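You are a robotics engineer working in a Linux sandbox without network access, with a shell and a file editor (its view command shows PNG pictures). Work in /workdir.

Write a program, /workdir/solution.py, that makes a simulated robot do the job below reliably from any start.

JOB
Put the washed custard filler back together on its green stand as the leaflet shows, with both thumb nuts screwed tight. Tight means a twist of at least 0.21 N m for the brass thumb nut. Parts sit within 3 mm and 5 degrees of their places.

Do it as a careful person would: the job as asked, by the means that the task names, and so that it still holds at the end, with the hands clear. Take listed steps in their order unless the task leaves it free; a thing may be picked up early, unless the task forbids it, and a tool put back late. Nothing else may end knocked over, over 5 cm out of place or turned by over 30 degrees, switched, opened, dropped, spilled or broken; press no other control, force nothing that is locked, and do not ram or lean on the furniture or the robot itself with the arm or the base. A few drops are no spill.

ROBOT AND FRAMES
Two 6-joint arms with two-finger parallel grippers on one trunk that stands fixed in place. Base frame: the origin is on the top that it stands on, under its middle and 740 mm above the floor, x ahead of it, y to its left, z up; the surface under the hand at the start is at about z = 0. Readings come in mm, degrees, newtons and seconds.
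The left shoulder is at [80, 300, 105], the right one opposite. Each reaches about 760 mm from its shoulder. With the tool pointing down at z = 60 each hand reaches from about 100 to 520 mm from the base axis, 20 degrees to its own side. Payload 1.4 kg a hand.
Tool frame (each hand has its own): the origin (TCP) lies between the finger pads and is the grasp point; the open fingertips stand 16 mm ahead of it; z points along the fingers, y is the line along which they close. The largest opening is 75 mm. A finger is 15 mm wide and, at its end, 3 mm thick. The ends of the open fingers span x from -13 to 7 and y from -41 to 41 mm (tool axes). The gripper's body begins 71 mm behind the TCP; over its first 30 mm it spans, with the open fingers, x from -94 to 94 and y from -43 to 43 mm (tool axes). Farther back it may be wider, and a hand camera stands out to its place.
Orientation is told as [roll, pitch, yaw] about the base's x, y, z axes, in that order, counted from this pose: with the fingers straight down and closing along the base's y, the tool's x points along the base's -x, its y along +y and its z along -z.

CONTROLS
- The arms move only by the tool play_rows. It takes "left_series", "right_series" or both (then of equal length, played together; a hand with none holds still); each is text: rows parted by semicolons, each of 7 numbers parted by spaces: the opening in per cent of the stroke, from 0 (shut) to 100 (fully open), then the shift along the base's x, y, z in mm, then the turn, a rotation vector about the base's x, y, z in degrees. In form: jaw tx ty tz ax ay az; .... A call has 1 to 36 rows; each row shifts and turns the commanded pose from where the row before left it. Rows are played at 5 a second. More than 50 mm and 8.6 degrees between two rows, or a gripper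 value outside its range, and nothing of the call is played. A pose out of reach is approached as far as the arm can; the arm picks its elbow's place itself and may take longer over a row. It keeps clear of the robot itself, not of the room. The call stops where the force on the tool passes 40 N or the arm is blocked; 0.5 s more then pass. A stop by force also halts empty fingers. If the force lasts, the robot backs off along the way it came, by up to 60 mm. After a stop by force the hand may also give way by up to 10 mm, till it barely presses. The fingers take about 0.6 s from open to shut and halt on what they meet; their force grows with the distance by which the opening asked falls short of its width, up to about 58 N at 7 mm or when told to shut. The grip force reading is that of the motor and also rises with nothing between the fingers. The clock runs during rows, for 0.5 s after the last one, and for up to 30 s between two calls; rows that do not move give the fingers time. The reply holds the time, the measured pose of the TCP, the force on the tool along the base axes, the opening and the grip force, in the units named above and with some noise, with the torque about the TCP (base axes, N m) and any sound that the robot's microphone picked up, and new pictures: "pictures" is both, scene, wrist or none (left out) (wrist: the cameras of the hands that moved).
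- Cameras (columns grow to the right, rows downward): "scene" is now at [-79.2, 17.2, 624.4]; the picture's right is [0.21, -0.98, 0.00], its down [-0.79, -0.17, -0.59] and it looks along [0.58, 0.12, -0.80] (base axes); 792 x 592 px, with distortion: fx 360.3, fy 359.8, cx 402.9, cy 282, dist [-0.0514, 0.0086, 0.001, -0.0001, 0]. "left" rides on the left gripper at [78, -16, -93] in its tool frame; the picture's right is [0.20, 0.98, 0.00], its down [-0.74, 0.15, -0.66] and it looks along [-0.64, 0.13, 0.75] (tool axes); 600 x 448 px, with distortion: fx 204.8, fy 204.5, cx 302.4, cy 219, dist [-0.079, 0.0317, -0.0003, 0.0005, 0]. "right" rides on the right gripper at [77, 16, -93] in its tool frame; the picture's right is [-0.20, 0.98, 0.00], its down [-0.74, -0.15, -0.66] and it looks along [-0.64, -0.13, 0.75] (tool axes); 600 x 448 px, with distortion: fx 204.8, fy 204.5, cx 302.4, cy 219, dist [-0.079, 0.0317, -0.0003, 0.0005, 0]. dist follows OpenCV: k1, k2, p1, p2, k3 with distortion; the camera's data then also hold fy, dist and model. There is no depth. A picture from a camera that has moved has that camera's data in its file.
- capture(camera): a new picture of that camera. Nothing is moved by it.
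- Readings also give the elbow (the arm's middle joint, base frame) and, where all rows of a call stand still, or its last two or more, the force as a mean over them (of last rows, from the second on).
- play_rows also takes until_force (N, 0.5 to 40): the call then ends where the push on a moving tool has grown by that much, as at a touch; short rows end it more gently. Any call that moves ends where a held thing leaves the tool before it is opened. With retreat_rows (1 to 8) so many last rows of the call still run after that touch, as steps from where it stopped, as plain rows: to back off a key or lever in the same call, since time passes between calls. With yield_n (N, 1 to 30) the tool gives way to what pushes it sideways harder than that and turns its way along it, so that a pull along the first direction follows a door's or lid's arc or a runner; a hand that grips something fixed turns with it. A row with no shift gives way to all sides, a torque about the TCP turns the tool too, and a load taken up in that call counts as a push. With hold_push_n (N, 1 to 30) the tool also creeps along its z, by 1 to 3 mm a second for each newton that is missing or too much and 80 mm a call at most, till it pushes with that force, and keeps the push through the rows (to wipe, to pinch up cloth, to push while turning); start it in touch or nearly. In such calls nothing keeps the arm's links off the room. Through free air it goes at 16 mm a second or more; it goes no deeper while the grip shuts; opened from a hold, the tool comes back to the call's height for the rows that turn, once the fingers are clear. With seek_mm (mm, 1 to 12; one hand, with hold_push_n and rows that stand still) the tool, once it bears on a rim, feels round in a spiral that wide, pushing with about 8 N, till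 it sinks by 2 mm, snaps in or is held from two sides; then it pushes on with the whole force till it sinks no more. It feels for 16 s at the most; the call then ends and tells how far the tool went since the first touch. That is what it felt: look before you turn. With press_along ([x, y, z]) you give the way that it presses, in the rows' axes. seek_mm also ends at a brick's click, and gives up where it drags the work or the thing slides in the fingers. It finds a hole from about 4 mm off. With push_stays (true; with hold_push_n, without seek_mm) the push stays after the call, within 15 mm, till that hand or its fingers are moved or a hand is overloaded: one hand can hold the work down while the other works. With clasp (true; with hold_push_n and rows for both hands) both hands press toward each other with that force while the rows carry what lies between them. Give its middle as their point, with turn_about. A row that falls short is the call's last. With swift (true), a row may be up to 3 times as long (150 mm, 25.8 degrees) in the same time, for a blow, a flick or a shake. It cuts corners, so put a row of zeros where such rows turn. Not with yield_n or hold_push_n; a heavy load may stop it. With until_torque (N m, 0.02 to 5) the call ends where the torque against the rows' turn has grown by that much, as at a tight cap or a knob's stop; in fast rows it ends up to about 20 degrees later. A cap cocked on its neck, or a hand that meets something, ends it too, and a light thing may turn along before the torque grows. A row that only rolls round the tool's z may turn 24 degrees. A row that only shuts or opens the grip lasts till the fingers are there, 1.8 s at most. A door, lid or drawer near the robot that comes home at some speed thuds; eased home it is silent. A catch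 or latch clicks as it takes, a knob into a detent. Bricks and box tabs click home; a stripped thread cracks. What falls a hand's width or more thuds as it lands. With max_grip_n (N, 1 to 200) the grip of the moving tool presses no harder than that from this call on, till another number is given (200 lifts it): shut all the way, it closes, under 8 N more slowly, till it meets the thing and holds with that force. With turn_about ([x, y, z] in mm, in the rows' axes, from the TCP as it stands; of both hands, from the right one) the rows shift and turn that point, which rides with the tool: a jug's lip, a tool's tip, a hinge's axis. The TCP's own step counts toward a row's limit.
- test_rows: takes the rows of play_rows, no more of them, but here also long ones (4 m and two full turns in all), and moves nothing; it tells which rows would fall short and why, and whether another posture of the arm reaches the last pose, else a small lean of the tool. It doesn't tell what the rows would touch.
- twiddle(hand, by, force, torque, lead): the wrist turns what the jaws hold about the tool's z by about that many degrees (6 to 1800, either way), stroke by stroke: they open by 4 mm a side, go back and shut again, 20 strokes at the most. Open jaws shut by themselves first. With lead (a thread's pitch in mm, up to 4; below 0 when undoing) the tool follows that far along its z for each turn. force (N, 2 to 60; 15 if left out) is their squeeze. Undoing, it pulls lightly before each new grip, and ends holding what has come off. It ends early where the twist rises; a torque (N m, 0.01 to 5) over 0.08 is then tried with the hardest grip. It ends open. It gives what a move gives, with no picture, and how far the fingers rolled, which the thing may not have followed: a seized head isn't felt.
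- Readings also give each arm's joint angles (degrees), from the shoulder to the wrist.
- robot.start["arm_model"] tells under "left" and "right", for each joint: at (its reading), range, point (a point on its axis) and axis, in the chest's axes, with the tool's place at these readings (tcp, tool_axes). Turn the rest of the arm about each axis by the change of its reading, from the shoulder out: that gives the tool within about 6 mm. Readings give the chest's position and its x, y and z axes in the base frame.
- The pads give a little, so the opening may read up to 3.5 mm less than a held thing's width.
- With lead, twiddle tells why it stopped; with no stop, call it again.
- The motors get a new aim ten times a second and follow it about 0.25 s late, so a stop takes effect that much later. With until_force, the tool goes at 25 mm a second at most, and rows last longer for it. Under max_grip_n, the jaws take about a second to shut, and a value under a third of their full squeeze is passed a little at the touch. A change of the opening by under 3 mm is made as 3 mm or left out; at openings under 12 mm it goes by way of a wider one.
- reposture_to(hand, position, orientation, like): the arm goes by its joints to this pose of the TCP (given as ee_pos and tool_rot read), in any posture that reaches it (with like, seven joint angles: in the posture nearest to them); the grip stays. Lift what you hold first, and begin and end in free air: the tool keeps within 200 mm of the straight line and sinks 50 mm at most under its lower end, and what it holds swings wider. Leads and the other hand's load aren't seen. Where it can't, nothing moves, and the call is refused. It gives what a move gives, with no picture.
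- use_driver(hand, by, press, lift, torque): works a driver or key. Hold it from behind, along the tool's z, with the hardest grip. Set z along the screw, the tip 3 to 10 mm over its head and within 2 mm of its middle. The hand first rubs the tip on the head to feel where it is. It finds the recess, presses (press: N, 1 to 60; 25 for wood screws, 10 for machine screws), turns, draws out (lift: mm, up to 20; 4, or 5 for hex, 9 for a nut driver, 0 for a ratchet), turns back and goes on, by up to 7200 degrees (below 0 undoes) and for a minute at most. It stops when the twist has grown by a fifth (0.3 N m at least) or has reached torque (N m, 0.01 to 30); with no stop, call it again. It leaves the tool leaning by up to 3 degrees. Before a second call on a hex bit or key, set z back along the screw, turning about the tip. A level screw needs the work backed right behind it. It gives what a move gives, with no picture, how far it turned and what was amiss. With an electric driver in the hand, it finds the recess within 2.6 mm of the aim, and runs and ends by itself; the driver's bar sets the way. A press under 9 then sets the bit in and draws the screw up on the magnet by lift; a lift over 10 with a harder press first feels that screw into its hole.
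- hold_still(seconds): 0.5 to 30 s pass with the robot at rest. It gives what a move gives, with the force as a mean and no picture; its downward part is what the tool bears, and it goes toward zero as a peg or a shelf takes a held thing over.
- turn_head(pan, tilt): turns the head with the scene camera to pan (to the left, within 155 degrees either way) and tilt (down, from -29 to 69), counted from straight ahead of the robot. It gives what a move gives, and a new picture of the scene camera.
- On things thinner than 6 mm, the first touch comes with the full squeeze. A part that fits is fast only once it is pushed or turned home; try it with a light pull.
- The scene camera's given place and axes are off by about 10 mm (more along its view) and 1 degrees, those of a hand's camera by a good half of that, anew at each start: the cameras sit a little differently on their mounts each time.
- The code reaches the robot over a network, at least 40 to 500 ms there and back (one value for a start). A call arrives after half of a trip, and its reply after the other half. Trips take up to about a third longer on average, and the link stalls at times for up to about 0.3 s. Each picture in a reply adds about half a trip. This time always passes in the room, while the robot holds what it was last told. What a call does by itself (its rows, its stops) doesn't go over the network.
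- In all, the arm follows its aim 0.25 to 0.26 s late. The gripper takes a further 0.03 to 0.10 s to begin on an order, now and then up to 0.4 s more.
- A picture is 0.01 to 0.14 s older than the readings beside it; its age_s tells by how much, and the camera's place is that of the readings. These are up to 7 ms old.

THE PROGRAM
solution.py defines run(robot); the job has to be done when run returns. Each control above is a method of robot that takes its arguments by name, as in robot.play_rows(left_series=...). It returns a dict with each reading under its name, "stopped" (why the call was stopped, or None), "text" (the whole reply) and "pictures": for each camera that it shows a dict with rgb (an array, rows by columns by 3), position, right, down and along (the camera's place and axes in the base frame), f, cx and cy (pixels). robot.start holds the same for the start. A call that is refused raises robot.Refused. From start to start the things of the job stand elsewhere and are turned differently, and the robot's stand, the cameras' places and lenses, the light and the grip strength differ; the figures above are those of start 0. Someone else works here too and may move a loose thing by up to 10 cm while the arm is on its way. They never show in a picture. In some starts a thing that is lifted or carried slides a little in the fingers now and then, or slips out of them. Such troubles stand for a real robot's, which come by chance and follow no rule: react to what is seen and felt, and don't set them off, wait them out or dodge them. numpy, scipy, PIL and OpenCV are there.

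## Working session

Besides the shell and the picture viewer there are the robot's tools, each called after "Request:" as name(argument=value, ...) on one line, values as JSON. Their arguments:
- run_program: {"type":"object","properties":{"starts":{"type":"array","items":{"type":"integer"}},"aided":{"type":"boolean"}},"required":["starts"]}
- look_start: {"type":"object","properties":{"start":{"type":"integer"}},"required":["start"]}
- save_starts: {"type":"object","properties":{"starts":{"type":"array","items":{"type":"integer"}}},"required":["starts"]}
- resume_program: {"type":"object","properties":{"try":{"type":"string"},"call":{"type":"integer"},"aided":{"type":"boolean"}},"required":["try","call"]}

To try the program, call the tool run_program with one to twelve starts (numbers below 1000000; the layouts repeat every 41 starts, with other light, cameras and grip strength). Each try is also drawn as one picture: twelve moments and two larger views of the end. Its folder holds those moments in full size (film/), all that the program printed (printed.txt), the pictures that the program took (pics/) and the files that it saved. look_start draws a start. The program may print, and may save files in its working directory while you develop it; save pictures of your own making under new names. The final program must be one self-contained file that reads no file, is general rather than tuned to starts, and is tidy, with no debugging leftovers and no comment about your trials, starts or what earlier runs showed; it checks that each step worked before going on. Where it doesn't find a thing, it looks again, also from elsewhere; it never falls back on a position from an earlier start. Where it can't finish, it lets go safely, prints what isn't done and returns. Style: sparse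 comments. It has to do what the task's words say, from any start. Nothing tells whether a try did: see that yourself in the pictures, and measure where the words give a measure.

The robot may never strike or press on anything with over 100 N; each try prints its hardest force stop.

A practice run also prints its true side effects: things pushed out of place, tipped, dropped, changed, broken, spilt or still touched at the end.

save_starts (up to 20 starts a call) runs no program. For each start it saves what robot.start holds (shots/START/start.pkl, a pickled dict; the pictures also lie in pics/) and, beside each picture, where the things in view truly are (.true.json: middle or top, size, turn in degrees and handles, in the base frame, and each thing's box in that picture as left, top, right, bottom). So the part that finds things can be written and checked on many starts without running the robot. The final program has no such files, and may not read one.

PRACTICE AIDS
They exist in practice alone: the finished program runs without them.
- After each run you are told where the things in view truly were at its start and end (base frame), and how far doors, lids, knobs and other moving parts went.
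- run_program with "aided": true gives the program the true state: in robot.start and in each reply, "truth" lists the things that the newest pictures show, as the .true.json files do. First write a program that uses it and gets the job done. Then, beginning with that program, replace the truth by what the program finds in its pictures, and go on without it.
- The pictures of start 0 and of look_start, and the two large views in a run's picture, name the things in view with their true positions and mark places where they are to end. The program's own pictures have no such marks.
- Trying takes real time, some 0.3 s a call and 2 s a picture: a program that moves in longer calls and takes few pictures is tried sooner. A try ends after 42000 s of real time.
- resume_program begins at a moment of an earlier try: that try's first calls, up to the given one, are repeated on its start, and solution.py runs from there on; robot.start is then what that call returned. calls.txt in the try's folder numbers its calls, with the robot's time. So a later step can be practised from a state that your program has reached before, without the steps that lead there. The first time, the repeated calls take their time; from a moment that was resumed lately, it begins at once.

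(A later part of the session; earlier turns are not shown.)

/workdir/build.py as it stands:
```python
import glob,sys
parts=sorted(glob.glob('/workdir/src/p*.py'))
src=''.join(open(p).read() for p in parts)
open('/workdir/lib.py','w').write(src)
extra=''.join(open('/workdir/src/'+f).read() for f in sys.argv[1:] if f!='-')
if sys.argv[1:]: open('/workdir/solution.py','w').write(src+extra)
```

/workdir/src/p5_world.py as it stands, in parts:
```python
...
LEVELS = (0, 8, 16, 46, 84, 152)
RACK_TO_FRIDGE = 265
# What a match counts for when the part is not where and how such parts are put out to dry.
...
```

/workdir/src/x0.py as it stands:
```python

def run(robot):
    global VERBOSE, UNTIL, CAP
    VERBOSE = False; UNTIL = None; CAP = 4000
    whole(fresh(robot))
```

```bash
cd /workdir && cat src/p6_plan.py
```

```text
# ---------------------------------------------------------------- planning

PARK = np.array([0., -42., 90., 42., 90., 0.])
# Width in the fingers, how low they reach on it, their squeeze, how far off its guides still catch it, and
# the height of its foot where it meets them, where it is let go and where it sits.
Fit = namedtuple('Fit', 'width reach squeeze catch entry release seat')
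FITS = {
    'gasket': Fit(52, -3, 30, 1.2, STUD_TOP, 85, SHELF),
    'nozzle': Fit(32, 37.5, 25, 4, 84, 73, 48),
    'valve': Fit(18, 24.5, 25, 3.5, 99, 88, 77.3),
    'barrel': Fit(43, 38, 22, 3, 99, 84, 84),
    'plate': Fit(52, -4, 200, 1.2, STUD_TOP, BARREL_TOP, BARREL_TOP),
    'nut': Fit(28, 3.5, 30, 2, STUD_TOP, 159.5, 159.5),
    'piston': Fit(16, 46, 40, 2.3, 152, 118.6, 118.6),
    'bar': Fit(28, 2.5, 50, 2.3, 205.6, 188.1, 188.1),
}
Plan = namedtuple('Plan', 'cost arm grasp opening')
PITCH, THREAD_END = 1.25, 140
TILTS = (10, 17, 24, 31, 38, 45, 53)
LEAN = 8
# How far parts may be tipped when they are put down, and the tilts that some of them then sink to.
SET_DOWN = {'nozzle': (78, 0, 112, 180), 'valve': (84, 112, 180), 'barrel': (0, 90), 'nut': (0, 90, 104, 180),
            'piston': (0, 80, 112), 'bar': (0, 42, 90)}
SINKS = {('nozzle', 112): 78, ('valve', 112): 84, ('nut', 104): 90, ('bar', 42): 0}
# Room left to the robot's own body: what its guard always accepts, and the least that it may.
ROOMY, SNUG = 20, -3
BACK = pose([0, 0, -42])
SHUT = 3


def parked(arm):
    return abs(arm.angles() - PARK).max() < 8


def facing(yaw, tilt, roll=0):
    return about(2, yaw) @ about(1, -tilt) @ about(0, roll) @ FLIP


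def tip_depth(R):
    """How far the finger ends reach below the pads' middle."""
    return -min((R @ ([x, 0, z] - PAD))[2] for z, xs, _ in FINGER[:3] for x in xs)


def holding(kind, yaw, tilt, along=0):
    """The tool's pose in a part's own frame."""
    R = facing(yaw, tilt)
    return pose([0, along, FITS[kind].reach + min(tip_depth(R), 11.5)] - R @ PAD, R)


def sideways(tool):
    """Whether one finger is under the other, so that the hand has to back out before it can rise."""
    return abs(tool[..., 2, 1]) > .5


def width(kind, grip):
    """The width between the pads of a part whose pose in the tool's frame is grip."""
    shape = SHAPES[kind]
    if abs(grip[1, 2]) > .7:
        return shape.high[2]
    z = np.clip(apply(inverse(grip), PAD)[2], 0, shape.high[2])
    return 2 * max((max(r0, r1) for r0, z0, r1, z1, _ in shape.cones if z0 - 6 < z < z1 + 6), default=shape.high[0])


def gape(part, tool, guard):
    spare = 9 if part.cornered else 12 if guard == SNUG else 18
    return min(width(part.kind, inverse(tool) @ part.pose) + spare, 75)


class Planner:
    def __init__(self, world, arm, skip=(), other_at=None, guard=ROOMY):
        self.world, self.arm, self.guard = world, arm, guard
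        self.closest = 1 if any(part.cornered for part in skip) else 4
        bodies = world.obstacles(arm, skip, other_at, guard)
        self.obstacles, self.for_load = Obstacles(bodies), Obstacles([body[:2] for body in bodies])
        tall = [body for body in bodies if body[0].high[2] > PEDESTAL.high[2] or body[1][2, 3] > 60]
        self.for_upper = Obstacles(tall)

    def gap(self, q, opening, enough=25., fingers_up=0., load=True):
        arm = self.arm
        tips, *rest, upper, fore, wrist = arm.bodies(q, opening)
        hand = [(tips[0], shifted(tips[1], fingers_up * UP)), *rest, wrist]
        least = self.for_upper.gap([upper], self.obstacles.gap([*hand, fore], enough), False)
        if load and arm.held:
            hand.append((arm.held.shape, tips[1] @ arm.grip))
            least = self.for_load.gap(hand[-1:], least)
        return Obstacles([(*upper, self.guard - 6)]).gap(hand, least, False)

    def passable(self, stops, margin, ends):
        arm = self.arm
        path = np.vstack([np.linspace(a, b, int(abs(b - a).max() / 2.5) + 2)[1:] for a, b in zip(stops, stops[1:])])
        tools = np.array([forward(arm.side, q) for q in (stops[0], *path)])
        if length(wrist_point(arm.side, tools)[:, :2]).min() < 25:
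            return False
        along = np.cumsum(length(np.diff(tools[:, :3, 3], axis=0)))
        need = np.minimum(margin, np.minimum(ends[0] + .2 * along, ends[1] + .2 * (along[-1] - along)) - 2)
        return all(self.gap(path[k], arm.span(), need[k] + 1) >= need[k] for k in RNG.permutation(len(path)))

    def route(self, goal, margin=25.):
        arm = self.arm
        start = arm.angles()
        ends = [self.gap(q, arm.span(), margin) for q in (start, goal)]
        options = [[start, goal]]
        for k in range(240):
            raised = np.zeros((2, 6))
            raised[:, 1:4] = RNG.uniform([-45, -35, -20], [5, 30, 15], (2, 3)) * (k + 12) / 150
            raised[:, 4:] = RNG.normal(0, k / 12, (2, 2))
            between = np.array([RNG.uniform(0, .15), RNG.uniform(.85, 1)] if k % 3 else [RNG.uniform(.1, .9)])
            vias = start + np.outer(between, goal - start) + raised[:len(between)]
            options.append([start, *arm.within(vias), goal])
        options.sort(key=lambda stops: length(np.diff(stops, axis=0) * [1, 1, 1, .6, .5, .3]).sum())
        for allowed in (margin, margin / 2, 6):
            for stops in options:
                if self.passable(stops, allowed, ends) and (self.guard == ROOMY or arm.allowed(
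                        np.vstack([np.linspace(a, b, 11)[1:] for a, b in zip(stops, stops[1:])]), arm.span())):
                    return stops
        raise Trouble(f'no free way for the {arm.name} arm')

    def vantage(self, points, earlier=(), margin=35., distances=(150, 360), of=None):
        """A posture from which the hand's camera sees most of the points, unlike the earlier ones."""
        arm, world = self.arm, self.world
        middle, mount = points.mean(0), world.calibration.mount(arm.side)
        outward, tools = heading(arm.outward(middle)), []
        for yaw, tilt, roll, x, y, far in RNG.uniform((-100, -35, -45, -.6, -.8, distances[0]),
                                                      (100, 50, 45, .6, -.2, distances[1]), (3000, 6)):
            R, ray = facing(outward + yaw, tilt, roll), np.array([x, y, 1])
            tools.append(pose(middle - R @ apply(mount, far * ray / length(ray)), R))
        tools = np.array(tools)
        qs = arm.solve(tools)
        usable = (arm.room(qs) > 4) & (tools[:, 2, 3] > 125) & ~arm.stretched(tools)
        view, ranked = View(world.robot.start['pictures'][arm.name], pose()), []
        around = world.bodies([of]) if of else [body for body in world.bodies(stand=False) if body[0].high[2] > 100]
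        for M, q in zip(tools[usable][:200], qs[usable]):
            view.pose, view.bodies = M @ mount, arm.hand(M, arm.opening)[:2] + around
            novelty = min([length((q - other) * [1.5, 1.5, 1.5, 1.5, 1, .6]) for other in earlier] + [90])
            score = view.shows(points).mean() + novelty / 200 - length(view.pose[:3, 3] - middle) / 800
            ranked.append((score, tuple(q)))
        for _, q in sorted(ranked, reverse=True):
            if self.gap(np.array(q), arm.opening, margin + 1) > margin:
                return np.array(q)
        raise Trouble(f'the {arm.name} hand has nowhere to look from')

    def strain(self, tools, rise, kind=None):
        """How awkward each tool pose is, with room to rise from it; inf where out of reach."""
        arm, raised = self.arm, lifted(tools, rise)
        q = arm.solve(tools)
        low, high = arm.room(q), arm.room(arm.solve(raised))
        leaning = arm.room(arm.solve(arm.leaned(raised, LEAN, PAD, kind in STRIPS)))
        cost = (14 - np.minimum(low, high)).clip(0, 30) + abs(q[:, 4] - 90) / 5 + abs(q[:, 5]) / 20
        cost += 20 * arm.stretched(tools)
        return np.where((low > 2) & (np.maximum(high, leaning) > 2), cost + 12 * (high < 2), np.inf)

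    def crowding(self, M, opening, rise, kind=None):
        """How tight it is round the hand on its way up from M; inf where it would touch."""
        least = 16.
        for z in np.linspace(0, rise, int(rise / 25) + 2):
            q = self.arm.solve(self.arm.eased(shifted(M, z * UP), LEAN, PAD, kind in STRIPS))
            least = self.gap(q, opening, least, 7., False)
            if not least >= self.closest:
                return np.inf
        return 120 * (1 / least - 1 / 16)

    def admitted(self, M, opening):
        """Whether the robot's guard lets the hand down onto M and up again."""
        arm = self.arm
        if self.guard == ROOMY and M[0, 3] > 160:
            return True
        key = (*M.round(1).ravel(), *map(parked, self.world.arms))
        if key not in arm.verdicts:
            way = [q for z in (40, 30, 20, 10, 0) for q in arm.run_up(arm.eased(shifted(M, z * UP), 2 * LEAN))]
            path = np.array([*np.linspace(arm.angles(), way[0], 6)[1:], *way, *way[::-1]])
            arm.verdicts[key] = np.isfinite(path).all() and arm.allowed(path, opening, 5)
        return arm.verdicts[key]

    def best(self, tools, opening, rise, kind=None, extra=0.):
        """Cost and index of the best of these tool poses."""
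        costs, found = self.strain(tools, rise, kind) + extra, (np.inf, None)
        for k in np.argsort(costs):
            if costs[k] >= found[0] - 2:
                break
            cost = costs[k] + self.crowding(tools[k], opening, rise, kind)
            if cost < found[0] and self.admitted(tools[k], opening):
                found = cost, k
        return found

    def clumsiness(self, tools, rise, kind, awkward):
        """What it costs that the arm reaches far, or sees a strip only edge-on, where the part meets its
        guides; inf where that makes it too unsteady, unless an awkward pose has to do."""
        arm, raised = self.arm, lifted(tools, rise - 10)
        raised = arm.leaned(raised, (2 - arm.room(arm.solve(raised))).clip(0, LEAN), PAD, kind in STRIPS)
        straight = np.nan_to_num(62 - arm.solve(raised)[:, 2]).clip(0) * (kind in STRIPS)
        unsteady = arm.stretched(raised) | (straight > 17) | (abs(tools[:, 2, 1]) > .9) & (kind in STRIPS)
        trapped = sideways(tools) & (arm.room(arm.solve(tools @ BACK)) < 4)
        return np.where(trapped | unsteady & (not awkward), np.inf, straight + 40 * unsteady)

    def setting(self, kind, grip, places, rise, awkward=True):
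        """Cost and index of the best of these poses for a part that is held so."""
        tools = places @ inverse(grip)
        return self.best(tools, width(kind, grip) + 12, rise, kind, self.clumsiness(tools, rise, kind, awkward))


@lru_cache(maxsize=None)
def strip_holds(kind):
    shape, holds = SHAPES[kind], []
    offsets = {'gasket': (12, 30, 48, 66), 'plate': (12, 28, 44), 'bar': (15, 30, 44, 58)}[kind]
    for tilt, along, yaw, roll in product((-38, -35, -31, -24, -17, 0, 28, 35, *TILTS),
                                          (0, *offsets, *np.negative(offsets)), (-90, 90), (0, -90, 90)):
        M = pose(shape.centre, about(1, roll)) @ pose(-shape.centre) @ holding(kind, yaw, tilt, along)
        hand = [(PALM, M), (camera(1), M), (camera(-1), M)]
        if (kind == 'bar' or not roll) and Obstacles([(shape, pose())]).gap(hand, 7, False) > 6:
            holds.append((abs(tilt) + abs(along) / (2 if kind == 'plate' else 5), M))
    return holds


@lru_cache(maxsize=4)
def pinches(kind, axes, seed):
    """Rough holds, anywhere along a part with these axes or on both its ends, that are good enough to move it."""
    shape, holds, axis = SHAPES[kind], [], 1 if kind in STRIPS else 2
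    body, ends = Obstacles([(shape, pose())]), np.diag(shape.high - shape.centre - 5)
    ranges = (0, -45, -35, -1, -4, 0, -4), (360, 55, 35, 1, 4, 0, 1)
    for yaw, tilt, roll, along, *off in np.random.default_rng(seed).uniform(*ranges, (2500, 7)):
        R = np.reshape(axes, (3, 3)).T @ facing(yaw, tilt, roll)
        askew = np.degrees(np.arcsin(min(abs(R[axis, 1]), 1)))
        if askew > 78 and shape.high[axis] < 65:
            askew, along = 100 - askew, 0
        if askew < (6 if kind in STRIPS else 24):
            M = pose(shape.centre + along * ends[axis] - R @ (PAD - off), R)
            hand = fingers(round(width(kind, inverse(M))) + 9), PALM, camera(1), camera(-1)
            if body.gap([(piece, M) for piece in hand], 1, False) > 0:
                cost = askew + abs(roll) / 2 + abs(tilt) / 4 + 3 * length(off) + abs(along) * shape.radius / 4
                holds.append((cost, [M]))
    return holds


def grasps(part):
    """Families of tool poses on a part, each with a cost; one family holds it the same way."""
    kind, M = part.kind, part.pose
    if part.cornered:
        families = pinches(kind, tuple(M[:3, :3].ravel()), len(part.failed))
    elif kind in STRIPS:
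        families = [(cost, [hold]) for cost, hold in strip_holds(kind)]
    elif abs(M[2, 2]) > .9:
        end = pose() if M[2, 2] > 0 else pose((part.shape.high[2] + FITS[kind].reach - 1.5) * UP, FLIP)
        families = [(abs(tilt) + 15 * (tilt < 10), [end @ holding(kind, yaw, tilt) for yaw in range(0, 360, 15)])
                    for tilt in (-38, -31, -22, -12, 0, *TILTS)]
    else:
        families = [(abs(tilt), [holding(kind, heading(M[2, :2]) + yaw, tilt) for yaw in (0, -15, 15, 180, 165, 195)])
                    for tilt in range(-130, 131, 10)]
    for cost, holds in families:
        tools = M @ np.array(holds)
        aside = abs(tools[:, 2, 1]) * (width(kind, inverse(holds[0])) / 2 + (6 if part.cornered else 12))
        sunk = (aside + [1.2 + tip_depth(T[:3, :3]) - apply(T, PAD)[2] for T in tools]).clip(0)
        tools[:, 2, 3] += sunk
        usable = (sunk < (7 if part.cornered else 10)) & (tools[:, 2, 2] < -.5)
        for failed in part.failed:
            usable &= abs(tools - failed)[:, :3, :3].max((1, 2)) > .2
        if usable.any():
            yield cost, tools[usable]


def settings(kind, seat):
    """The poses in which a part sits equally well."""
    return np.array([seat @ pose(R=about(2, yaw)) for yaw in range(0, 360, 180 if kind in STRIPS else 15)])


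def plan_move(world, part, places, rise, arms=None, skip=()):
    """The best way to take the part so that it can be brought to one of the places."""
    kind, families, found = part.kind, list(grasps(part)), Plan(np.inf, None, None, None)
    for guard, arm in product((ROOMY, SNUG), arms or world.arms):
        taker, setter = (Planner(world, arm, [part, *skip], PARK, room) for room in (guard, ROOMY))
        options = []
        for cost, tools in families:
            cost += 80 * (guard == SNUG)
            if cost < found.cost:
                bound = cost + taker.strain(tools, 40, kind).min()
                if bound < found.cost:
                    ends = places @ inverse(part.pose) @ tools[0]
                    bound += (setter.strain(ends, rise, kind) + setter.clumsiness(ends, rise, kind, part.awkward)).min()
                    options.append((bound, cost, tools))
        for bound, cost, tools in sorted(options, key=lambda option: option[0]):
            if bound >= found.cost - 2:
                break
            opening = gape(part, tools[0], guard)
            pick, k = taker.best(tools, opening, 40, kind)
            if k is not None:
                cost += pick + setter.setting(kind, inverse(tools[k]) @ part.pose, places, rise, part.awkward)[0]
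                if cost < found.cost:
                    found = Plan(cost, arm, tools[k], opening)
    return found


def rests(world, part):
    """Free places to put a part down, the handiest first; each is a set of like poses."""
    kind, shape = part.kind, part.shape
    things = Obstacles([(MAST, pose()), *(body for body in world.bodies([part]) if body[0] is not RAILS)])
    tilts = [tilt for tilt in SET_DOWN.get(kind, [0]) if part.arm or abs(tilt - lean(part.pose)) < 85]
    if kind == 'bar' and lean(part.pose) > 30 and not part.arm:
        tilts = SET_DOWN[kind][1:]
    elif part.cornered:
        tilts = sorted(tilts, key=lambda tilt: abs(tilt - lean(part.pose)))[:1]
    if kind in STRIPS and 'rails' in world.fixtures and 0 in tilts:
        for yaw, y, x in product((0, -20, 20), (0, -20, 20), (-90, -50, 0, 50)):
            M = world.fixtures['rails'][1] @ pose([x, y, RAILS.high[2]], about(2, yaw))
            if things.gap([(shape, M)], 21, False) > 20:
                yield settings(kind, M)
    things, spots = Obstacles([(MAST, pose()), *world.bodies([part])]), []
    for x, y in product(range(150, 520, 25), range(-300, int(world.bound) - 80, 25)):
        room = min(things.room([x, y, 10]), 90)
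        if room > 50:
            spots.append((length([x - 280, y]) / 6 - room, x, y))
    taken = []
    for _, x, y in sorted(spots):
        if len(taken) < 8 and all(length([x - a, y - b]) > 70 for a, b in taken):
            taken.append((x, y))
    for tilt, (x, y) in product(tilts, taken):
        for yaw in range(0, 360, 30) if tilt % 180 or kind in STRIPS else [0]:
            M = pose([x, y, 0], about(2, yaw)) @ lying(kind, tilt)
            if things.gap([(shape, M)], 21, False) > 20:
                yield settings(kind, M)


def settled(kind, M):
    """Where a part comes to rest when it is put down at M."""
    tilt = SINKS.get((kind, round(lean(M))))
    if tilt is None:
        return M
    return pose([*apply(M, SHAPES[kind].centre)[:2], 0], about(2, heading(M[:3, 2]))) @ lying(kind, tilt)


def onward(world, part, stops, places, rise):
    """Whether the part could be brought to one of the places if it were put down at these stops."""
    state = part.pose, part.arm, part.failed
    part.pose, part.arm, part.failed = settled(part.kind, stops[0]), None, []
    cost = plan_move(world, part, places, rise).cost
    part.pose, part.arm, part.failed = state
    return cost < np.inf


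def neighbours(world, part):
    """The loose parts near this one that could be moved out of its way, the nearest first."""
    near = Obstacles([(part.shape, part.pose)])
    gaps = {other: near.gap([(other.shape, other.pose)], 70, False) for other in world.parts
            if other.loose() and other.kind in FITS and other is not part}
    return sorted((other for other in gaps if gaps[other] < 70 and movable(world, other)), key=gaps.get)


def movable(world, part, skip=()):
    planners = [Planner(world, arm, [part, *skip], PARK, SNUG) for arm in world.arms]
    return any(planner.best(tools, gape(part, tools[0], SNUG), 40, part.kind)[0] < np.inf
               for planner in planners for _, tools in grasps(part))


def escapes(world, part):
    """The shifts along the table that take a part into more open space, the best first."""
    things, shifts = Obstacles([(MAST, pose()), world.wall(), *world.bodies([part])]), []

    def gap(shift):
        return things.gap([(part.shape, shifted(part.pose, shift))], 0, False)

    def openness(shift):
        return min(things.room(part.middle() + shift), 70) - length(shift) / 10

    for yaw in range(0, 360, 10):
        way = np.outer(range(0, 130, 10), about(2, yaw)[0])
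        shifts.append(max(takewhile(lambda shift: gap(shift) > gap(way[0]) - 2, way), key=openness))
    return sorted((shift for shift in shifts if openness(shift) > openness(0 * shift) + 8), key=openness)[::-1]


def pokes(part, way):
    """Poses of the shut fingers right behind a part that is to be pushed this way, each with a cost."""
    body, middle, across = Obstacles([(part.shape, part.pose)]), part.middle(), np.cross(UP, way)
    X = (apply(part.pose, part.shape.surface()) - middle) @ np.transpose([way, across, UP])
    low, high = X.min(0) + [0, 6, 3], X.max(0) - [0, 6, 3]
    ranges = (0, -45, -35, 4, *low[1:]), (360, 55, 35, 14, *np.maximum(low, high)[1:])
    for yaw, tilt, roll, back, aside, z in RNG.uniform(*ranges, (800, 6)):
        R, met = facing(yaw, tilt, roll), X[(X[:, 2] > z) & (abs(X[:, 1] - aside) < 5)]
        if len(met):
            M = pose(middle + (met[:, 0].min() - back) * way + aside * across - R[:, 2] * 16, R)
            M[2, 3] += middle[2] + z + tip_depth(R) - apply(M, PAD)[2]
            hand = [(piece, shifted(M, up * UP)) for up in (0, 12, 24) for piece in (fingers(SHUT), PALM)]
            if body.gap(hand, 2, False) > 1:
                yield 3 * abs(aside) + 2 * (z - low[2]) + 20 * abs(R[:, 1] @ across), M


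def plan_push(world, part):
    """For a part that cannot be grasped, where the fingers go down behind it and the shift that pushes it."""
    found = Plan(np.inf, None, None, None), None
    for rank, shift in enumerate(escapes(world, part)):
        options = list(pokes(part, shift / length(shift))) if 30 + 4 * rank < found[0].cost else []
        for arm in world.arms * bool(options):
            planner, (costs, tools) = Planner(world, arm, [part], PARK, SNUG), map(np.array, zip(*options))
            stages = np.array([[shifted(M, share * shift) for share in (.2, .4, .7, 1)] for M in tools])
            costs += 4 * rank + planner.strain(stages[:, -1], 40)
            for k in np.flatnonzero(costs < found[0].cost):
                costs[k] += max(planner.crowding(M, SHUT, 0) for M in stages[k])
            cost, k = planner.best(tools, SHUT, 40, extra=np.where(costs < found[0].cost, costs, np.inf))
            if cost < found[0].cost:
                found = Plan(cost, arm, tools[k], SHUT), shift
    return found


def plan_strokes(world, arm, nut, seat):
    """Sweep, tilt and starting yaw of the widest clockwise stroke that the arm can give a nut on this seat.
    Sweeps are whole facets of the knurl, so that a new grip does not turn the nut."""
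    planner, found = Planner(world, arm, [nut], PARK), (0, 0, 0)
    for tilt in TILTS[:6]:
        tools = np.array([seat @ holding('nut', yaw, tilt) for yaw in range(0, -360, -5)])
        low, high = arm.solve(tools), arm.solve(lifted(tools, 8))
        ok = (np.minimum(arm.room(low), arm.room(high)) > 4) & ~arm.stretched(lifted(tools, 20))
        ok &= planner.strain(tools, 30) < np.inf
        ok[ok] = [planner.gap(q, FITS['nut'].width + 14, 8, 7., False) > 7 for q in low[ok]]
        run = best = 0
        for k, free in enumerate(np.tile(ok, 2)):
            run = (run + 5) * free
            if run > best:
                best, middle = run, run / 2 - 2.5 - 5 * k
        sweep = min((best - 5) // 30 * 30, 120)
        if sweep > found[0]:
            found = sweep, tilt, middle + sweep / 2
    return found
```

```bash
cd /workdir && sed -n 1,400p src/p7_job.py
```

```text
# ---------------------------------------------------------------- moving and looking

class Lost(Trouble):
    pass


class Missing(Trouble):
    pass


class Worker:
    """Takes the arms through free air, one at a time, and finds things."""

    def __init__(self, robot):
        self.robot, self.world = robot, World(robot)
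        self.arms, self.calibration = self.world.arms, self.world.calibration
        self.mishaps = Trouble, robot.Refused, ArithmeticError, LookupError, ValueError

    def holds(self, arm):
        return arm.held is not None and abs(arm.opening + 1.5 - width(arm.held.kind, arm.grip)) < 6

    def check_hold(self, arm):
        if arm.held and not self.holds(arm):
            raise Lost(f'the {arm.held.kind} is not in the fingers')

    def move(self, arm, path, **options):
        ran = arm.follow(path, **options)
        self.check_hold(arm)
        if not ran:
            raise Trouble(f'the {arm.name} arm was stopped: {arm.reply["stopped"] or "it fell short"}')

    def travel(self, arm, goal, margin=25., **options):
        if not arm.room(goal) > -3:
            raise Trouble('a place is out of reach')
        arm.trim[:] = 0
        if abs(goal - arm.angles()).max() > .3:
            planner = max((Planner(self.world, arm, guard=guard) for guard in (ROOMY, SNUG)),
                          key=lambda option: min(option.gap(q, arm.span(), 4) for q in (arm.angles(), goal)))
            self.move(arm, arm.swing(planner.route(goal, margin)), **options)
            arm.suspect(arm.reach(goal.clip(*arm.limits())), 6)

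    def slide(self, arm, M, step=8., **options):
        self.move(arm, arm.straight(arm.tool(), M, step), **options)

    def hover(self, arm, M, tolerance):
        self.travel(arm, arm.run_up(arm.eased(shifted(M, 6 * UP), 2 * LEAN))[0], 15)
        arm.settle(arm.eased(M, 2 * LEAN), tolerance, tries=2, picture=True)

    def rise(self, arm, height, kind=None, **options):
        for up in np.linspace(height, 5, 5):
            M = arm.eased(shifted(arm.tool(), up * UP), LEAN + up / 6, PAD, kind in STRIPS)
            if arm.room(arm.solve(M)) > -1:
                arm.shift(M, 6, **options)
                break
        self.check_hold(arm)

    def back_off(self, arm):
        """Gets clear of the robot's body, whose guard lets the hand go only some ways."""
        roomy, snug = (Planner(self.world, arm, guard=guard) for guard in (ROOMY, SNUG))
        least = min(snug.gap(arm.angles(), arm.span()), 4) - 1
        ways = [arm.solve(arm.eased(shifted(arm.tool(), d), LEAN)) for d in box((-25, 0, 25), (-25, 0, 25), (10, 40))]
        for q in sorted((q for q in ways if arm.room(q) > 0), key=lambda q: -roomy.gap(q, arm.span(), 60)):
            if snug.gap(q, arm.span()) > least and arm.allowed([q], arm.span()):
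                return arm.play(arm.aims([q]), 1)

    def park(self, arm):
        if not parked(arm):
            self.travel(arm, PARK)

    def take_turn(self, arm):
        self.park(self.arms[arm is self.arms[0]])

    def overview(self, pan=8, tilt=53):
        reply = self.robot.turn_head(pan=pan, tilt=tilt)
        for arm in self.arms:
            arm.read(reply)
        return self.world.scene_view(reply['pictures']['scene'])

    def look(self, arm):
        view, stretched = self.world.wrist_view(arm), int(arm.stretched(arm.tool()))
        self.calibration.loosen(4 * stretched, stretched)
        view.gauged = self.world.gauge(view)
        self.calibration.loosen(4 * stretched, stretched)
        return view

    def peek(self, arm, points, earlier, margin=25., **options):
        """Looks at the points from a new side."""
        self.take_turn(arm)
        earlier.append(Planner(self.world, arm).vantage(points, earlier, margin + 5, **options))
        self.travel(arm, earlier[-1], margin, picture=True)
        return self.look(arm)

    def outlooks(self, near):
        """Views of the table from more and more places, those near a point first."""
        for arm in self.arms:
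            if not parked(arm):
                yield self.look(arm)
        for pan, tilt in (8, 53), (40, 58), (-25, 58):
            for arm in self.arms:
                self.park(arm)
            yield self.overview(pan, tilt)
        regions, earlier = [near[:2], near[:2], *product((130, 300, 500), (520, 300, 80, -150, -380))], []
        for x, y in sorted(regions, key=lambda region: length(region - near[:2])):
            points = box((x - 90, x, x + 90), (y - 100, y, y + 100), [15])
            try:
                yield self.peek(self.arms[int(y < 0)], points, earlier, 35, distances=(220, 400))
            except Trouble as trouble:
                print(trouble)

    def examine(self, part):
        """Takes a close look at a part; if it is not there, it counts as missing from its former place."""
        part.seen_from = 260
        arm = max(self.arms, key=lambda option: option.side * part.pose[1, 3] + 100 * (not parked(option)))
        view = self.peek(arm, apply(part.pose, part.shape.corners), [], 15, distances=(130, 230), of=part)
        if not self.world.bears_out(view, part, 12, 1):
            part.pose = part.former

    def confirm(self):
        """Examines the parts that have strayed or that matched only weakly."""
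        for part in self.world.parts:
            if part.kind in FITS and part.loose() and (part.strayed or part.match < 1.15) and part.seen_from > 260:
                self.examine(part)

    def seek(self, enough, most=None):
        """Looks for missing parts till enough of them are known."""
        world = self.world
        self.confirm()
        if not enough():
            near = [part.middle() for part in world.parts if part.doubted] or [np.array([200, 500])]
            for view in islice(self.outlooks(near[-1]), most):
                world.scan(view)
                self.confirm()
                if enough():
                    break
            else:
                world.ghosts *= bool(most)
        world.unsettled = False
        return enough()

    def survey(self):
        """Finds the stand, gauges both arms on it, and then finds the parts."""
        world = self.world
        for arm in self.arms:
            world.gauge_gripper(arm)
        world.find_stand(world.scene_view(self.robot.start['pictures']['scene']))
        for arm in self.arms:
            self.move(arm, arm.swing([arm.angles(), arm.angles() - [0, 30, 0, 0, 0, 0], PARK]))
        for pan in 8, 30, -15:
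            view = self.overview(pan)
            if world.has_stand and world.gauge(view) or world.find_stand(view):
                break
        else:
            raise Trouble('the stand is not to be seen')
        world.find_leaflet(view)
        world.scan(view)
        corners = [*box((-55, 55), (-140, 0, 140), [8]), *box([0], STUDS, (SHELF, STUD_TOP))]
        points, views = apply(self.calibration.stand(), corners), []
        for arm in self.arms:
            tried, good = [], 0
            while good < 5 and len(tried) < 9:
                try:
                    views.append(self.peek(arm, points, tried, 45 if good < 2 else 25))
                    good += views[-1].gauged
                except Trouble as trouble:
                    print(trouble)
                    tried.append(arm.angles())
            self.park(arm)
        world.parts, world.fixtures = [], {}
        view = self.overview()
        world.gauge(view)
        world.find_leaflet(view)
        world.scan(view)
        for view in views:
            world.review(view)
            world.scan(view)
        try:
            self.seek(lambda: not world.missing())
        except Trouble as trouble:
            print(trouble)


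# ---------------------------------------------------------------- the job

STEPS = {'gasket': (0,), 'nozzle': STATIONS, 'valve': STATIONS, 'barrel': STATIONS, 'plate': (0,), 'nut': STUDS,
         'piston': STATIONS, 'bar': (0,)}
GUIDES = {'gasket': STUDS, 'plate': STUDS, 'bar': STATIONS}
PUSH_FITS = ('nozzle', 'piston', 'bar')
FORCES = {'piston': 30, 'bar': 16}
GIVE = .19
TWIST = .5


class Screwer:
    """Turns a nut that sits on its stud, stroke by stroke."""

    OPEN = FITS['nut'].width + 14

    def __init__(self, job, nut):
        self.job, self.nut = job, nut
        seat = job.calibration.stand() @ pose([0, nut.seat[1, 3], CLAMPED])
        plans = [(arm, *plan_strokes(job.world, arm, nut, seat)) for arm in job.arms]
        self.arm, self.sweep, self.tilt, self.yaw = max(plans, key=lambda p: p[1] / (2.5 + parked(p[0]) + p[0].snags))
        if not self.sweep:
            raise Trouble('a nut cannot be turned')
        arm = self.arm
        job.take_turn(arm)
        arm.jaw = self.OPEN
        job.hover(arm, self.at(0, 20), 1.2)
        job.look(arm)
        arm.shift(self.at(0), 3)

    def at(self, angle, higher=0.):
        _, y, z = self.nut.seat[:3, 3]
        place = pose([0, y, max(z - PITCH * angle / 360, CLAMPED) + higher])
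        return self.job.calibration.stand() @ place @ holding('nut', self.yaw - angle, self.tilt)

    def arc(self, start, end, step=7):
        t = np.linspace(0, 1, int(abs(end - start) / step) + 2)[1:]
        angles = start + (end - start) * (t + t * t * (3 - 2 * t)) / 2
        return self.arm.solve(np.array([self.at(angle) for angle in angles]))

    def angle(self):
        return max(-offset(self.arm.tool(), self.at(0))[5], 0)

    def grip(self, force):
        """Opens, turns back and takes the nut anew."""
        arm = self.arm
        if not arm.jaw:
            self.job.move(arm, self.arc(self.angle(), 0, 12), still=2, jaw=self.OPEN, swift=True)
        arm.play(still=1, jaw=0, max_grip_n=force)
        if abs(arm.opening + 1.5 - FITS['nut'].width) > 5:
            self.leave()
            raise Trouble('the nut is not between the fingers')

    def count(self):
        angle = self.angle()
        self.nut.seat = shifted(self.nut.seat, -PITCH * angle / 360 * UP)
        return angle

    def run_down(self, lowest):
        """Turns lightly till the nut is so low or bears; tells whether it bears."""
        arm, bears = self.arm, False
        while not bears and self.nut.seat[2, 3] > lowest + .08:
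            self.grip(25)
            end = min(self.sweep, (self.nut.seat[2, 3] - lowest) / PITCH * 360)
            if self.nut.seat[2, 3] > CLAMPED + .8:
                arm.play(arm.aims(self.arc(0, end, 12), 1), 1, swift=True)
            else:
                arm.play(arm.aims(self.arc(0, end, 6), 1), 1, until_torque=.15)
            bears = 'torque' in str(arm.reply['stopped']) or arm.moment[2] > .22 or self.angle() < end / 4
            if bears:
                arm.relax()
            self.count()
        return bears

    def tighten(self):
        """Turns with the full grip till the twist is reached; returns how far that took."""
        arm, turned = self.arm, 0.
        while turned < 720:
            self.grip(200)
            aim, twist, most = 0., 0., 0.
            while aim < self.sweep and twist < TWIST and twist > most - .15:
                aim += 2 if twist > .2 or aim < 6 else 5
                arm.play(arm.aims(self.arc(aim - 1, aim), 1), 1)
                twist = arm.moment[2]
                most = max(most, twist)
            arm.relax()
            turned += max(self.count(), 1)
            if most > .8 * TWIST:
                return turned
            turned += 30
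        raise Trouble('a nut does not come tight')

    def leave(self):
        """Lets go and makes sure that the nut stands as low as its turns say."""
        job, nut = self.job, self.nut
        self.arm.set_jaw(self.OPEN)
        job.calibration.loosen(.4, .15)
        job.rise(self.arm, 26, picture=True)
        seat, counted = pose([0, nut.seat[1, 3], CLAMPED]), nut.seat[2, 3] - CLAMPED
        proud = job.on_seat(self.arm, nut, seat)
        if proud is None:
            job.world.doubt(nut)
            raise Trouble('the nut is not on its stud')
        if proud > max(counted, 0) + 2.5:
            nut.seat = shifted(seat, min(proud, FITS['nut'].seat - CLAMPED) * UP)
            raise Trouble('the nut has not gone down as far as it was turned')


class Job(Worker):
    def __init__(self, robot):
        super().__init__(robot)
        self.clamped = False

    def placed(self, kind):
        return [part for part in self.world.parts if part.kind == kind and part.home]

    def free(self, kind):
        taken = [part.seat[1, 3] for part in self.placed(kind)]
        return [y for y in STEPS[kind] if y not in taken]

    def loose(self, kind):
        return [part for part in self.world.parts if part.kind == kind and part.loose()]

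    def goal(self, kind, y):
        """The poses in which a part can be let go at a station, and how far it comes down onto them."""
        fit = FITS[kind]
        return self.calibration.stand() @ settings(kind, pose([0, y, fit.release])), fit.entry - fit.release + 12

    def overlook(self, arm, part, M):
        """Takes the hand high over its grasp M, leaned or shifted outward as far as that takes, or else to
        some other place from which it sees the part."""
        planner, outward = Planner(self.world, arm), arm.outward(M[:3, 3])
        height = max(125 - M[2, 3], part.over(M) + 45)
        options = product((0, 25, 50, -25, -50), range(0, 50, 5), (0, 25, 60, -25))
        for out, more, higher in sorted(options, key=lambda option: np.abs(option) @ [.6, 1, .08]):
            over = arm.leaned(shifted(M, (height + higher) * UP + out * outward)[None], more, PAD, False)[0]
            q = arm.solve(over)
            if arm.room(q) > 0 and not arm.stretched(over) and planner.gap(q, arm.jaw) > 8:
                return self.travel(arm, q, picture=True)
        q = planner.vantage(apply(part.pose, part.shape.corners), (), 15, (140, 260), part)
        self.travel(arm, q, 15, picture=True)

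    def sight(self, view, part, sigma):
        if not self.world.bears_out(view, part, sigma):
            raise Trouble(f'the {part.kind} is not where it was')

    def plan(self, part, places, rise, arms=None):
        plan = plan_move(self.world, part, places, rise, arms)
        if not plan.arm:
            raise Trouble(f'the {part.kind} cannot be taken as planned')
        return plan

    def reach_for(self, arm, part, grasp):
        """Brings the open fingers round a part after a last look at it; returns their pose in its frame,
        or None if the part is too far from where it was."""
        part.failed.append(grasp)
        hold = inverse(part.pose) @ grasp
        self.hover(arm, shifted(grasp, (part.over(grasp) + 15) * UP), 1.8)
        self.sight(self.look(arm), part, 2)
        if length(offset(part.pose @ hold, grasp)) > 12:
            part.failed.pop()
            return None
        self.slide(arm, shifted(part.pose @ hold, 6 * UP), 5, still=0)
        arm.settle(part.pose @ hold, 1.1)
        return hold

    def pick(self, part, places, rise):
        """Takes a loose part so that it can be brought to one of the places; returns the arm."""
        world, kind = self.world, part.kind
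        _, arm, grasp, arm.jaw = self.plan(part, places, rise)
        self.take_turn(arm)
        part.failed.append(grasp)
        self.overlook(arm, part, grasp)
        part.failed.pop()
        view = self.look(arm)
        self.sight(view, part, 8)
        world.review(view)
        world.scan(view)
        for _ in range(3):
            _, _, grasp, arm.jaw = self.plan(part, places, rise, [arm])
            if (hold := self.reach_for(arm, part, grasp)) is not None:
                break
        else:
            raise Trouble(f'the {kind} keeps shifting')
        arm.set_jaw(0, FITS[kind].squeeze)
        arm.held, arm.grip, arm.snags, part.arm = part, inverse(arm.tool()) @ part.pose, 0, arm
        arm.grip[1, 3] -= apply(arm.grip @ hold, PAD)[1]
        arm.taken, part.origin = arm.grip, part.pose
        self.check_hold(arm)
        foot = part.origin[2, 3]
        self.rise(arm, 40 if foot < 60 else max(FITS[kind].entry + 12 - foot, 25), kind)
        return arm

    def release(self, arm):
        part = arm.held
        part.pose = arm.tool() @ arm.grip
        arm.relax()
        arm.set_jaw(width(part.kind, arm.grip) + 12)
        part.arm = arm.held = None
        self.calibration.loosen(.4, .15)
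        if sideways(arm.tool()):
            arm.shift(arm.tool() @ BACK, 6)
        self.rise(arm, max(part.over(arm.tool()), 0) + 22, part.kind, picture=True)

    def let_go(self, arm):
        """Gives up the held part, after lowering it onto whatever is below if it is still in the fingers."""
        part, planner, path = arm.held, Planner(self.world, arm), []
        while self.holds(arm):
            q = arm.solve(shifted(arm.tool(), -4 * (len(path) + 1) * UP))
            if arm.room(q) < 0 or planner.gap(q, arm.span(), 1) < 0:
                break
            path.append(q)
        if path:
            arm.play(arm.aims(path), 1)
        self.release(arm)
        self.world.doubt(part)
```

```bash
cd /workdir && sed -n 401,770p src/p7_job.py
```

```text
    def put_down(self, arm, choices):
        """Sets the held part down at the first of these places that its grip allows."""
        part, planner = arm.held, Planner(self.world, arm)
        for stops in choices:
            k = planner.setting(part.kind, arm.grip, stops, 40)[1]
            if k is not None:
                M = stops[k] @ inverse(arm.grip)
                self.hover(arm, shifted(M, 28 * UP), 2)
                self.inspect(arm)
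                M = stops[k] @ inverse(arm.grip)
                arm.settle(shifted(M, 2 * UP), 1., 2)
                arm.shift(shifted(M, -UP), 1)
                arm.play(still=8, jaw=arm.opening + 5)
                self.release(arm)
                part.pose, part.seen_from = settled(part.kind, stops[k]), np.inf
                return
        raise Trouble(f'no place to put the {part.kind} down')

    def set_aside(self, arm):
        self.put_down(arm, chain(rests(self.world, arm.held), [arm.held.origin[None]]))

    def relay(self, part, suits):
        """Moves a part to the first free place that suits; tells whether there was one."""
        for stops in rests(self.world, part):
            if plan_move(self.world, part, stops, 40).arm and suits(stops):
                self.put_down(self.pick(part, stops, 40), chain([stops], rests(self.world, part)))
                part.failed = []
                return True
        return False

    def clear_away(self, part, other):
        near = Obstacles([(other.shape, other.pose)])
        return self.relay(part, lambda stops: near.gap([(part.shape, stops[0])], 46, False) > 45)

    def shove(self, part):
        """Pushes a part out of a corner with the shut fingers; tells whether there was a way."""
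        plan, shift = plan_push(self.world, part)
        if not plan.arm:
            return False
        _, arm, start, arm.jaw = plan
        self.take_turn(arm)
        self.overlook(arm, part, start)
        if self.reach_for(arm, part, start) is not None:
            arm.shift(shifted(arm.tool(), shift), 4)
            part.former, part.pose = part.pose, shifted(part.pose, (arm.tool() - start)[:3, 3] * [1, 1, 0])
            part.failed, part.strayed, part.seen_from = [], True, np.inf
            self.rise(arm, part.over(start) + 20)
        return True

    def make_way(self, part, places, rise):
        """Moves a part to where it can be taken in a way that suits its place, or else into the open, or
        else moves what hinders it."""
        world = self.world
        if movable(world, part):
            if self.relay(part, lambda stops: onward(world, part, stops, places, rise)):
                return
            if not part.awkward or self.clear_away(part, part):
                part.awkward = True
                return
        others = neighbours(world, part)
        if any(movable(world, part, [other]) and self.clear_away(other, part) for other in others):
            return
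        part.cornered = True
        if movable(world, part) and self.clear_away(part, part) or self.shove(part):
            return
        part.failed = []
        if not any(self.clear_away(other, part) for other in others):
            if part.match < 1.3:
                world.reject(part)
            raise Trouble(f'no way to bring the {part.kind}')

    def uncover(self, kind):
        """Moves a strip that may lie on a missing part."""
        for part in chain(*map(self.loose, STRIPS[::-1])):
            if part.origin is None and self.clear_away(part, part):
                return
        raise Missing(f'a {kind} is not to be found')

    def aimed(self, arm, place, height):
        """The tool's pose that holds the part over a place on the stand with its foot at a height."""
        M = self.calibration.stand() @ shifted(place, (height - place[2, 3]) * UP) @ inverse(arm.grip)
        return arm.eased(M, LEAN + 2, arm.grip[:3, 3], arm.held.kind in STRIPS)

    def foot(self, arm):
        return inverse(self.calibration.stand()) @ arm.tool() @ arm.grip

    def inspect(self, arm):
        """Checks the held part, and measures it if the last move took a picture."""
        self.check_hold(arm)
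        if arm.name in arm.reply.get('pictures', {}):
            self.world.weigh(self.look(arm), arm)

    def arrive(self, arm, seat):
        """Brings the held part over its seat. A strip would hide the stand, so it stops beside it first."""
        kind, planner = arm.held.kind, Planner(self.world, arm)
        height = max(FITS[kind].entry + 14, 132)
        if kind in STRIPS:
            over, *sides = (self.aimed(arm, shifted(seat, [x, 0, 0]), height) for x in (0, -65, 65))
            stops = [arm.solve(M) for M in sides if arm.stretched(M) <= arm.stretched(over)]
            stops = [q for q in stops if arm.room(q) > 1 and planner.gap(q, arm.span()) > 15]
            for q in sorted(stops, key=lambda q: length(q - arm.angles())):
                self.travel(arm, q, picture=True)
                self.inspect(arm)
        self.travel(arm, arm.solve(self.aimed(arm, seat, height)), picture=True)
        self.inspect(arm)

    def enter(self, arm, seat):
        """Starts the held part on its guides and returns where they are, or None. Each miss makes the
        places near it less likely, and the next try goes to the likeliest."""
        kind = arm.held.kind
        fit, guides = FITS[kind], box([0], GUIDES.get(kind, [0]), [0])
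        asides = RNG.normal(0, [1, 1, 0, 0, 0, .25], (200, 6)) * (1 + fit.catch) / 2
        asides = np.vstack([np.zeros(6), asides, -asides])
        spots = np.array([apply(nudge(seat, d), guides)[:, :2] for d in asides])
        hits, odds = np.exp(-(length(spots[:, None] - spots).max(2) / fit.catch) ** 2), np.ones(len(asides))
        place, depth = seat, 7.5 if kind in (*STRIPS, 'nut') else 10
        for _ in range(14):
            over = self.aimed(arm, place, fit.entry + 5)
            arm.settle(over, .8 + fit.catch / 3, 2)
            path = [*arm.approach(over), *arm.straight(over, self.aimed(arm, place, fit.entry - depth), 2)]
            arm.play(arm.aims(path), 1, picture=kind in STRIPS)
            if self.foot(arm)[2, 3] > fit.entry - depth + 3.5:
                arm.play(arm.aims(path[-1:], 2.5), 1, picture=kind in STRIPS)
            self.inspect(arm)
            at = apply(self.foot(arm), guides)
            inside, near = at[:, 2] < fit.entry - depth + 4.5, length(spots - at[:, :2]) < fit.catch
            odds *= np.where((near | ~inside).all(1), 1, .15)
            if inside.all():
                return nudge(seat, odds @ asides / odds.sum())
            odds *= np.where(near.all(1), .3, 1)
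            place = nudge(seat, asides[(hits @ odds).argmax()])
            self.rise(arm, fit.entry + 7 - at[:, 2].min(), kind, picture=True)
            self.inspect(arm)
        return None

    def lower(self, arm, place):
        """Lowers the held part on its guides, swaying it where it passes the threads or sticks."""
        kind, stalls = arm.held.kind, 0
        height, threaded = FITS[kind].release, GUIDES.get(kind) == STUDS
        z = self.foot(arm)[2, 3]
        while z > height + 1.5 and stalls < (5 if threaded else 2):
            if stalls or threaded and z > THREAD_END - 4:
                goal, start = max(z - 10, height - 2), RNG.uniform(0, 360)
                tools = [self.aimed(arm, shifted(place, 2.5 * np.sin(6 * np.pi * t) * about(2, start + 180 * t)[0]),
                                    z + t * (goal - z)) for t in np.linspace(0, 1, 25)[1:]]
                arm.play(arm.aims(arm.solve(np.array(tools))), 1, picture=threaded)
                self.inspect(arm)
            else:
                goal = max(z - 18, height)
                arm.shift(self.aimed(arm, place, goal), 3)
            before, z = z, self.foot(arm)[2, 3]
            stalls = stalls + 1 if z > (before + goal) / 2 else 0

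    def push(self, arm, home, most):
        """Pushes down to the tool pose home, harder while nothing gives; tells whether it got there."""
        force = 4
        left = arm.tool()[2, 3] - home[2, 3]
        while force <= most and abs(arm.bend(arm.angles(), force)).max() < 21:
            path = arm.solve(np.array([shifted(home, max(left - ahead, 0) * UP) for ahead in (2, 3, 4)]))
            if not arm.play(arm.aims(path, [force - 2, force - 1, force]), 1):
                break
            before, left = left, arm.tool()[2, 3] - home[2, 3] + GIVE * max(force - 10, 0)
            if left > before - 1:
                if left < (1.2 if force > 8 else 0):
                    return True
                force += 4
        return False

    def press(self, part, seat):
        """Pushes a part home, gripped so that it stays straight; returns the arm. A piston that is nearly
        down is pushed by its collar instead, which also sets it upright."""
        kind, proud, opening = part.kind, part.seat[2, 3] - seat[2, 3], FITS[part.kind].width + 12
        options = [(cost, M) for cost, tools in grasps(Part(kind, self.calibration.stand() @ seat)) for M in tools]
        costs, tools = map(np.array, zip(*options))
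        for arm in sorted(self.arms, key=parked):
            k = Planner(self.world, arm, [part], PARK).best(tools, opening, proud + 15, kind, 2 * costs)[1]
            if k is not None:
                break
        else:
            raise Trouble(f'the {kind} cannot be pressed')
        self.take_turn(arm)
        arm.jaw, home = opening, shifted(tools[k], 1.5 * UP)
        grasp = shifted(home, proud * UP)
        self.hover(arm, shifted(grasp, (part.over(grasp) + 10) * UP), 2)
        arm.settle(grasp, 1.)
        if kind == 'piston' and proud < 5:
            self.push(arm, shifted(home, -8 * UP), 24)
        else:
            arm.set_jaw(0)
            self.push(arm, home, 36)
        arm.relax()
        arm.set_jaw(opening)
        self.rise(arm, part.over(grasp) + proud + 15, kind, picture=True)
        return arm

    def on_seat(self, arm, part, seat):
        """How far the part stands above its seat, by up to three looks; None if it is not there."""
        view, tried, heights = self.look(arm), [arm.angles()], []
        while True:
            found = self.world.seated(view, part, seat, FITS[part.kind].entry + 3 - seat[2, 3])
            heights += [] if found is None else [found[2, 3] - seat[2, 3]]
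            if heights and (heights[-1] < 2 or heights[-1] > 4 and part.kind in PUSH_FITS) or len(tried) == 3:
                return min(heights, default=None)
            view = self.peek(arm, apply(self.calibration.stand() @ seat, part.shape.corners), tried, 15,
                             distances=(130, 220))

    def verify(self, arm, part):
        """Makes sure that a part which was let go at its station is home."""
        seat = shifted(part.seat, (FITS[part.kind].seat - part.seat[2, 3]) * UP)
        for presses in range(3):
            proud = self.on_seat(arm, part, seat)
            if proud is None:
                self.world.doubt(part)
                raise Trouble(f'the {part.kind} is not in its place')
            if proud < (2 if part.kind in PUSH_FITS and not presses else 2.8):
                part.seat, part.home = seat, True
                return
            part.seat = shifted(seat, proud * UP)
            if part.kind not in PUSH_FITS:
                part.pose, part.seat = self.calibration.stand() @ part.seat, None
                break
            arm = self.press(part, seat)
        raise Trouble(f'the {part.kind} is not right down')

    def insert(self, arm, seat):
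        """Takes the held part down its guides; tells whether the fingers may open."""
        kind = arm.held.kind
        fit = FITS[kind]
        try:
            place = self.enter(arm, seat)
            if place is None:
                return False
            if kind in FORCES:
                self.push(arm, self.aimed(arm, place, fit.seat), FORCES[kind])
            else:
                self.lower(arm, place)
        except Lost as lost:
            print(lost)
            return True
        return self.foot(arm)[2, 3] < max(fit.entry - 9, fit.release + 4.5)

    def mount(self, arm, stations):
        """Puts the held part on the first of the stations that its grip allows."""
        part, kind = arm.held, arm.held.kind
        for y in stations:
            k = Planner(self.world, arm).setting(kind, arm.grip, *self.goal(kind, y))[1]
            if k is not None:
                break
        else:
            return self.set_aside(arm)
        seat = settings(kind, pose([0, y, FITS[kind].seat]))[k]
        self.arrive(arm, seat)
        if not self.insert(arm, seat):
            self.rise(arm, 20, kind)
            self.set_aside(arm)
            for piston in self.placed('piston') * (kind == 'bar'):
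                self.press(piston, piston.seat)
            raise Trouble(f'the {kind} does not go in')
        part.seat = seat
        self.release(arm)
        self.verify(arm, part)

    def install(self, kind):
        """Does the next thing that brings a part of this kind nearer its place."""
        world, free = self.world, self.free(kind)
        for arm in self.arms:
            if arm.held:
                return self.mount(arm, free) if arm.held.kind == kind and not arm.held.cornered else self.set_aside(arm)
        for part in world.parts:
            part.cornered = False
            if part.seat is not None and not part.home:
                return self.verify(min(self.arms, key=parked), part)
        if world.unsettled:
            self.seek(lambda: not any(part.doubted for part in world.parts), 7)
        if not self.seek(lambda: self.loose(kind)):
            return self.uncover(kind)
        loose = self.loose(kind)
        costs = {(part, y): plan_move(world, part, *self.goal(kind, y)).cost for part in loose for y in free}
        order = min(permutations(free), key=lambda ys: sum(min(costs[pair], 200) for pair in zip(loose, ys)))
        part, y = min(zip(loose, order), key=costs.get)
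        if costs[part, y] == np.inf:
            return self.make_way(part, *self.goal(kind, y))
        self.mount(self.pick(part, *self.goal(kind, y)), [y, *free])

    def clamp(self):
        """Screws both nuts down evenly, since one alone would tip the plate, and tightens them in turn."""
        nuts = self.placed('nut')
        for nut, lowest in zip(nuts, (CLAMPED + .4, CLAMPED - 2)):
            screwer = Screwer(self, nut)
            screwer.run_down(lowest)
            screwer.leave()
        for count in range(8):
            screwer = Screwer(self, nuts[count % 2])
            turned = screwer.tighten()
            screwer.leave()
            if count > 1 and turned < 15:
                self.clamped = True
                return
        raise Trouble('the nuts keep turning')

    def recover(self):
        """Frees the hands after something went wrong."""
        for arm in self.arms:
            if not parked(arm):
                guarded = 'would meet' in arm.reply.get('text', '')
                arm.relax()
                arm.snags += 1
                if arm.held and (arm.snags > 3 or not self.holds(arm)):
                    self.let_go(arm)
                    continue
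                if not arm.held and arm.jaw < arm.opening - 3:
                    arm.set_jaw(min(arm.opening + 14, 75))
                if guarded:
                    self.back_off(arm)
                if Planner(self.world, arm).gap(arm.angles(), arm.opening) < 12:
                    self.rise(arm, 35, arm.held and arm.held.kind)

    def persist(self, action, done, tries):
        troubled = False
        while tries > 0:
            tries -= 1
            try:
                if troubled:
                    self.recover()
                troubled = False
                action()
            except self.mishaps as trouble:
                print(trouble)
                troubled = True
                tries -= 10 * isinstance(trouble, Missing)
            if done():
                return
        raise Trouble('too many tries have failed')

    def fill(self, kind):
        def advance():
            return self.install(kind) if self.free(kind) else self.clamp()

        def done():
            return not self.free(kind) and (self.clamped or kind != 'nut')

        self.persist(advance, done, 24 + 4 * len(STEPS[kind]))

    def withdraw(self):
        for arm in self.arms:
            if arm.held:
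                self.put_down(arm, chain([arm.held.origin[None]], rests(self.world, arm.held)))
            self.park(arm)

    def undone(self):
        left = [f'{len(self.free(kind))} x {kind} not in place' for kind in STEPS if self.free(kind)]
        return left + ['nuts not tight'] * (not self.clamped)


def run(robot):
    job = Job(robot)
    try:
        job.survey()
        for kind in STEPS:
            job.fill(kind)
    except job.mishaps as trouble:
        print('Giving up:', trouble)
    try:
        job.persist(job.withdraw, lambda: all(parked(arm) and not arm.held for arm in job.arms), 8)
    except Trouble:
        print('Not done: the hands are not clear')
    print('Not done: ' + ', '.join(job.undone()) if job.undone() else 'The filler is together and both nuts are tight.')
```

```bash
cd /workdir && sed -i 's/^RACK_TO_FRIDGE = 265/RACK_TO_FRIDGE = 295/' src/p5_world.py && sed -i 's/CAP = 4000/CAP = 6000/' src/x0.py && python build.py dev.py x0.py && python lint.py; grep -n "WALL" src/p2*.py; grep -il fridge shots/*/pics/*.true.json shots/*/*.json 2>/dev/null | head -3; time ONLY=nozzle python dry.py 1 8 27 9
```

```text
unused globals set()
attrs never set ['cost', 'simplices', 'width', 'OPEN', 'start', 'SLACK', 'search', 'STIFFNESS', 'Refused', 'turn_head', 'DRIFT', 'STAND', 'entry', 'play_rows', 'test_rows', 'SAG', 'FRICTION', 'catch', 'equations', 'CENTRES', 'SCENE', 'groups']
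attrs never read ['force']
long lines 0
196:WALL = Shape(hulls=[box((-500, 500), (0, 60), (0, 700))])
1 c1 noz>l[150,-75,8] FAIL bar 8s
8 c1 FAIL bar 4s
27 c1 FAIL bar 4s
9 c1 FAIL bar 4s
real	0m21.605s
user	0m21.621s
sys	0m0.166s
```

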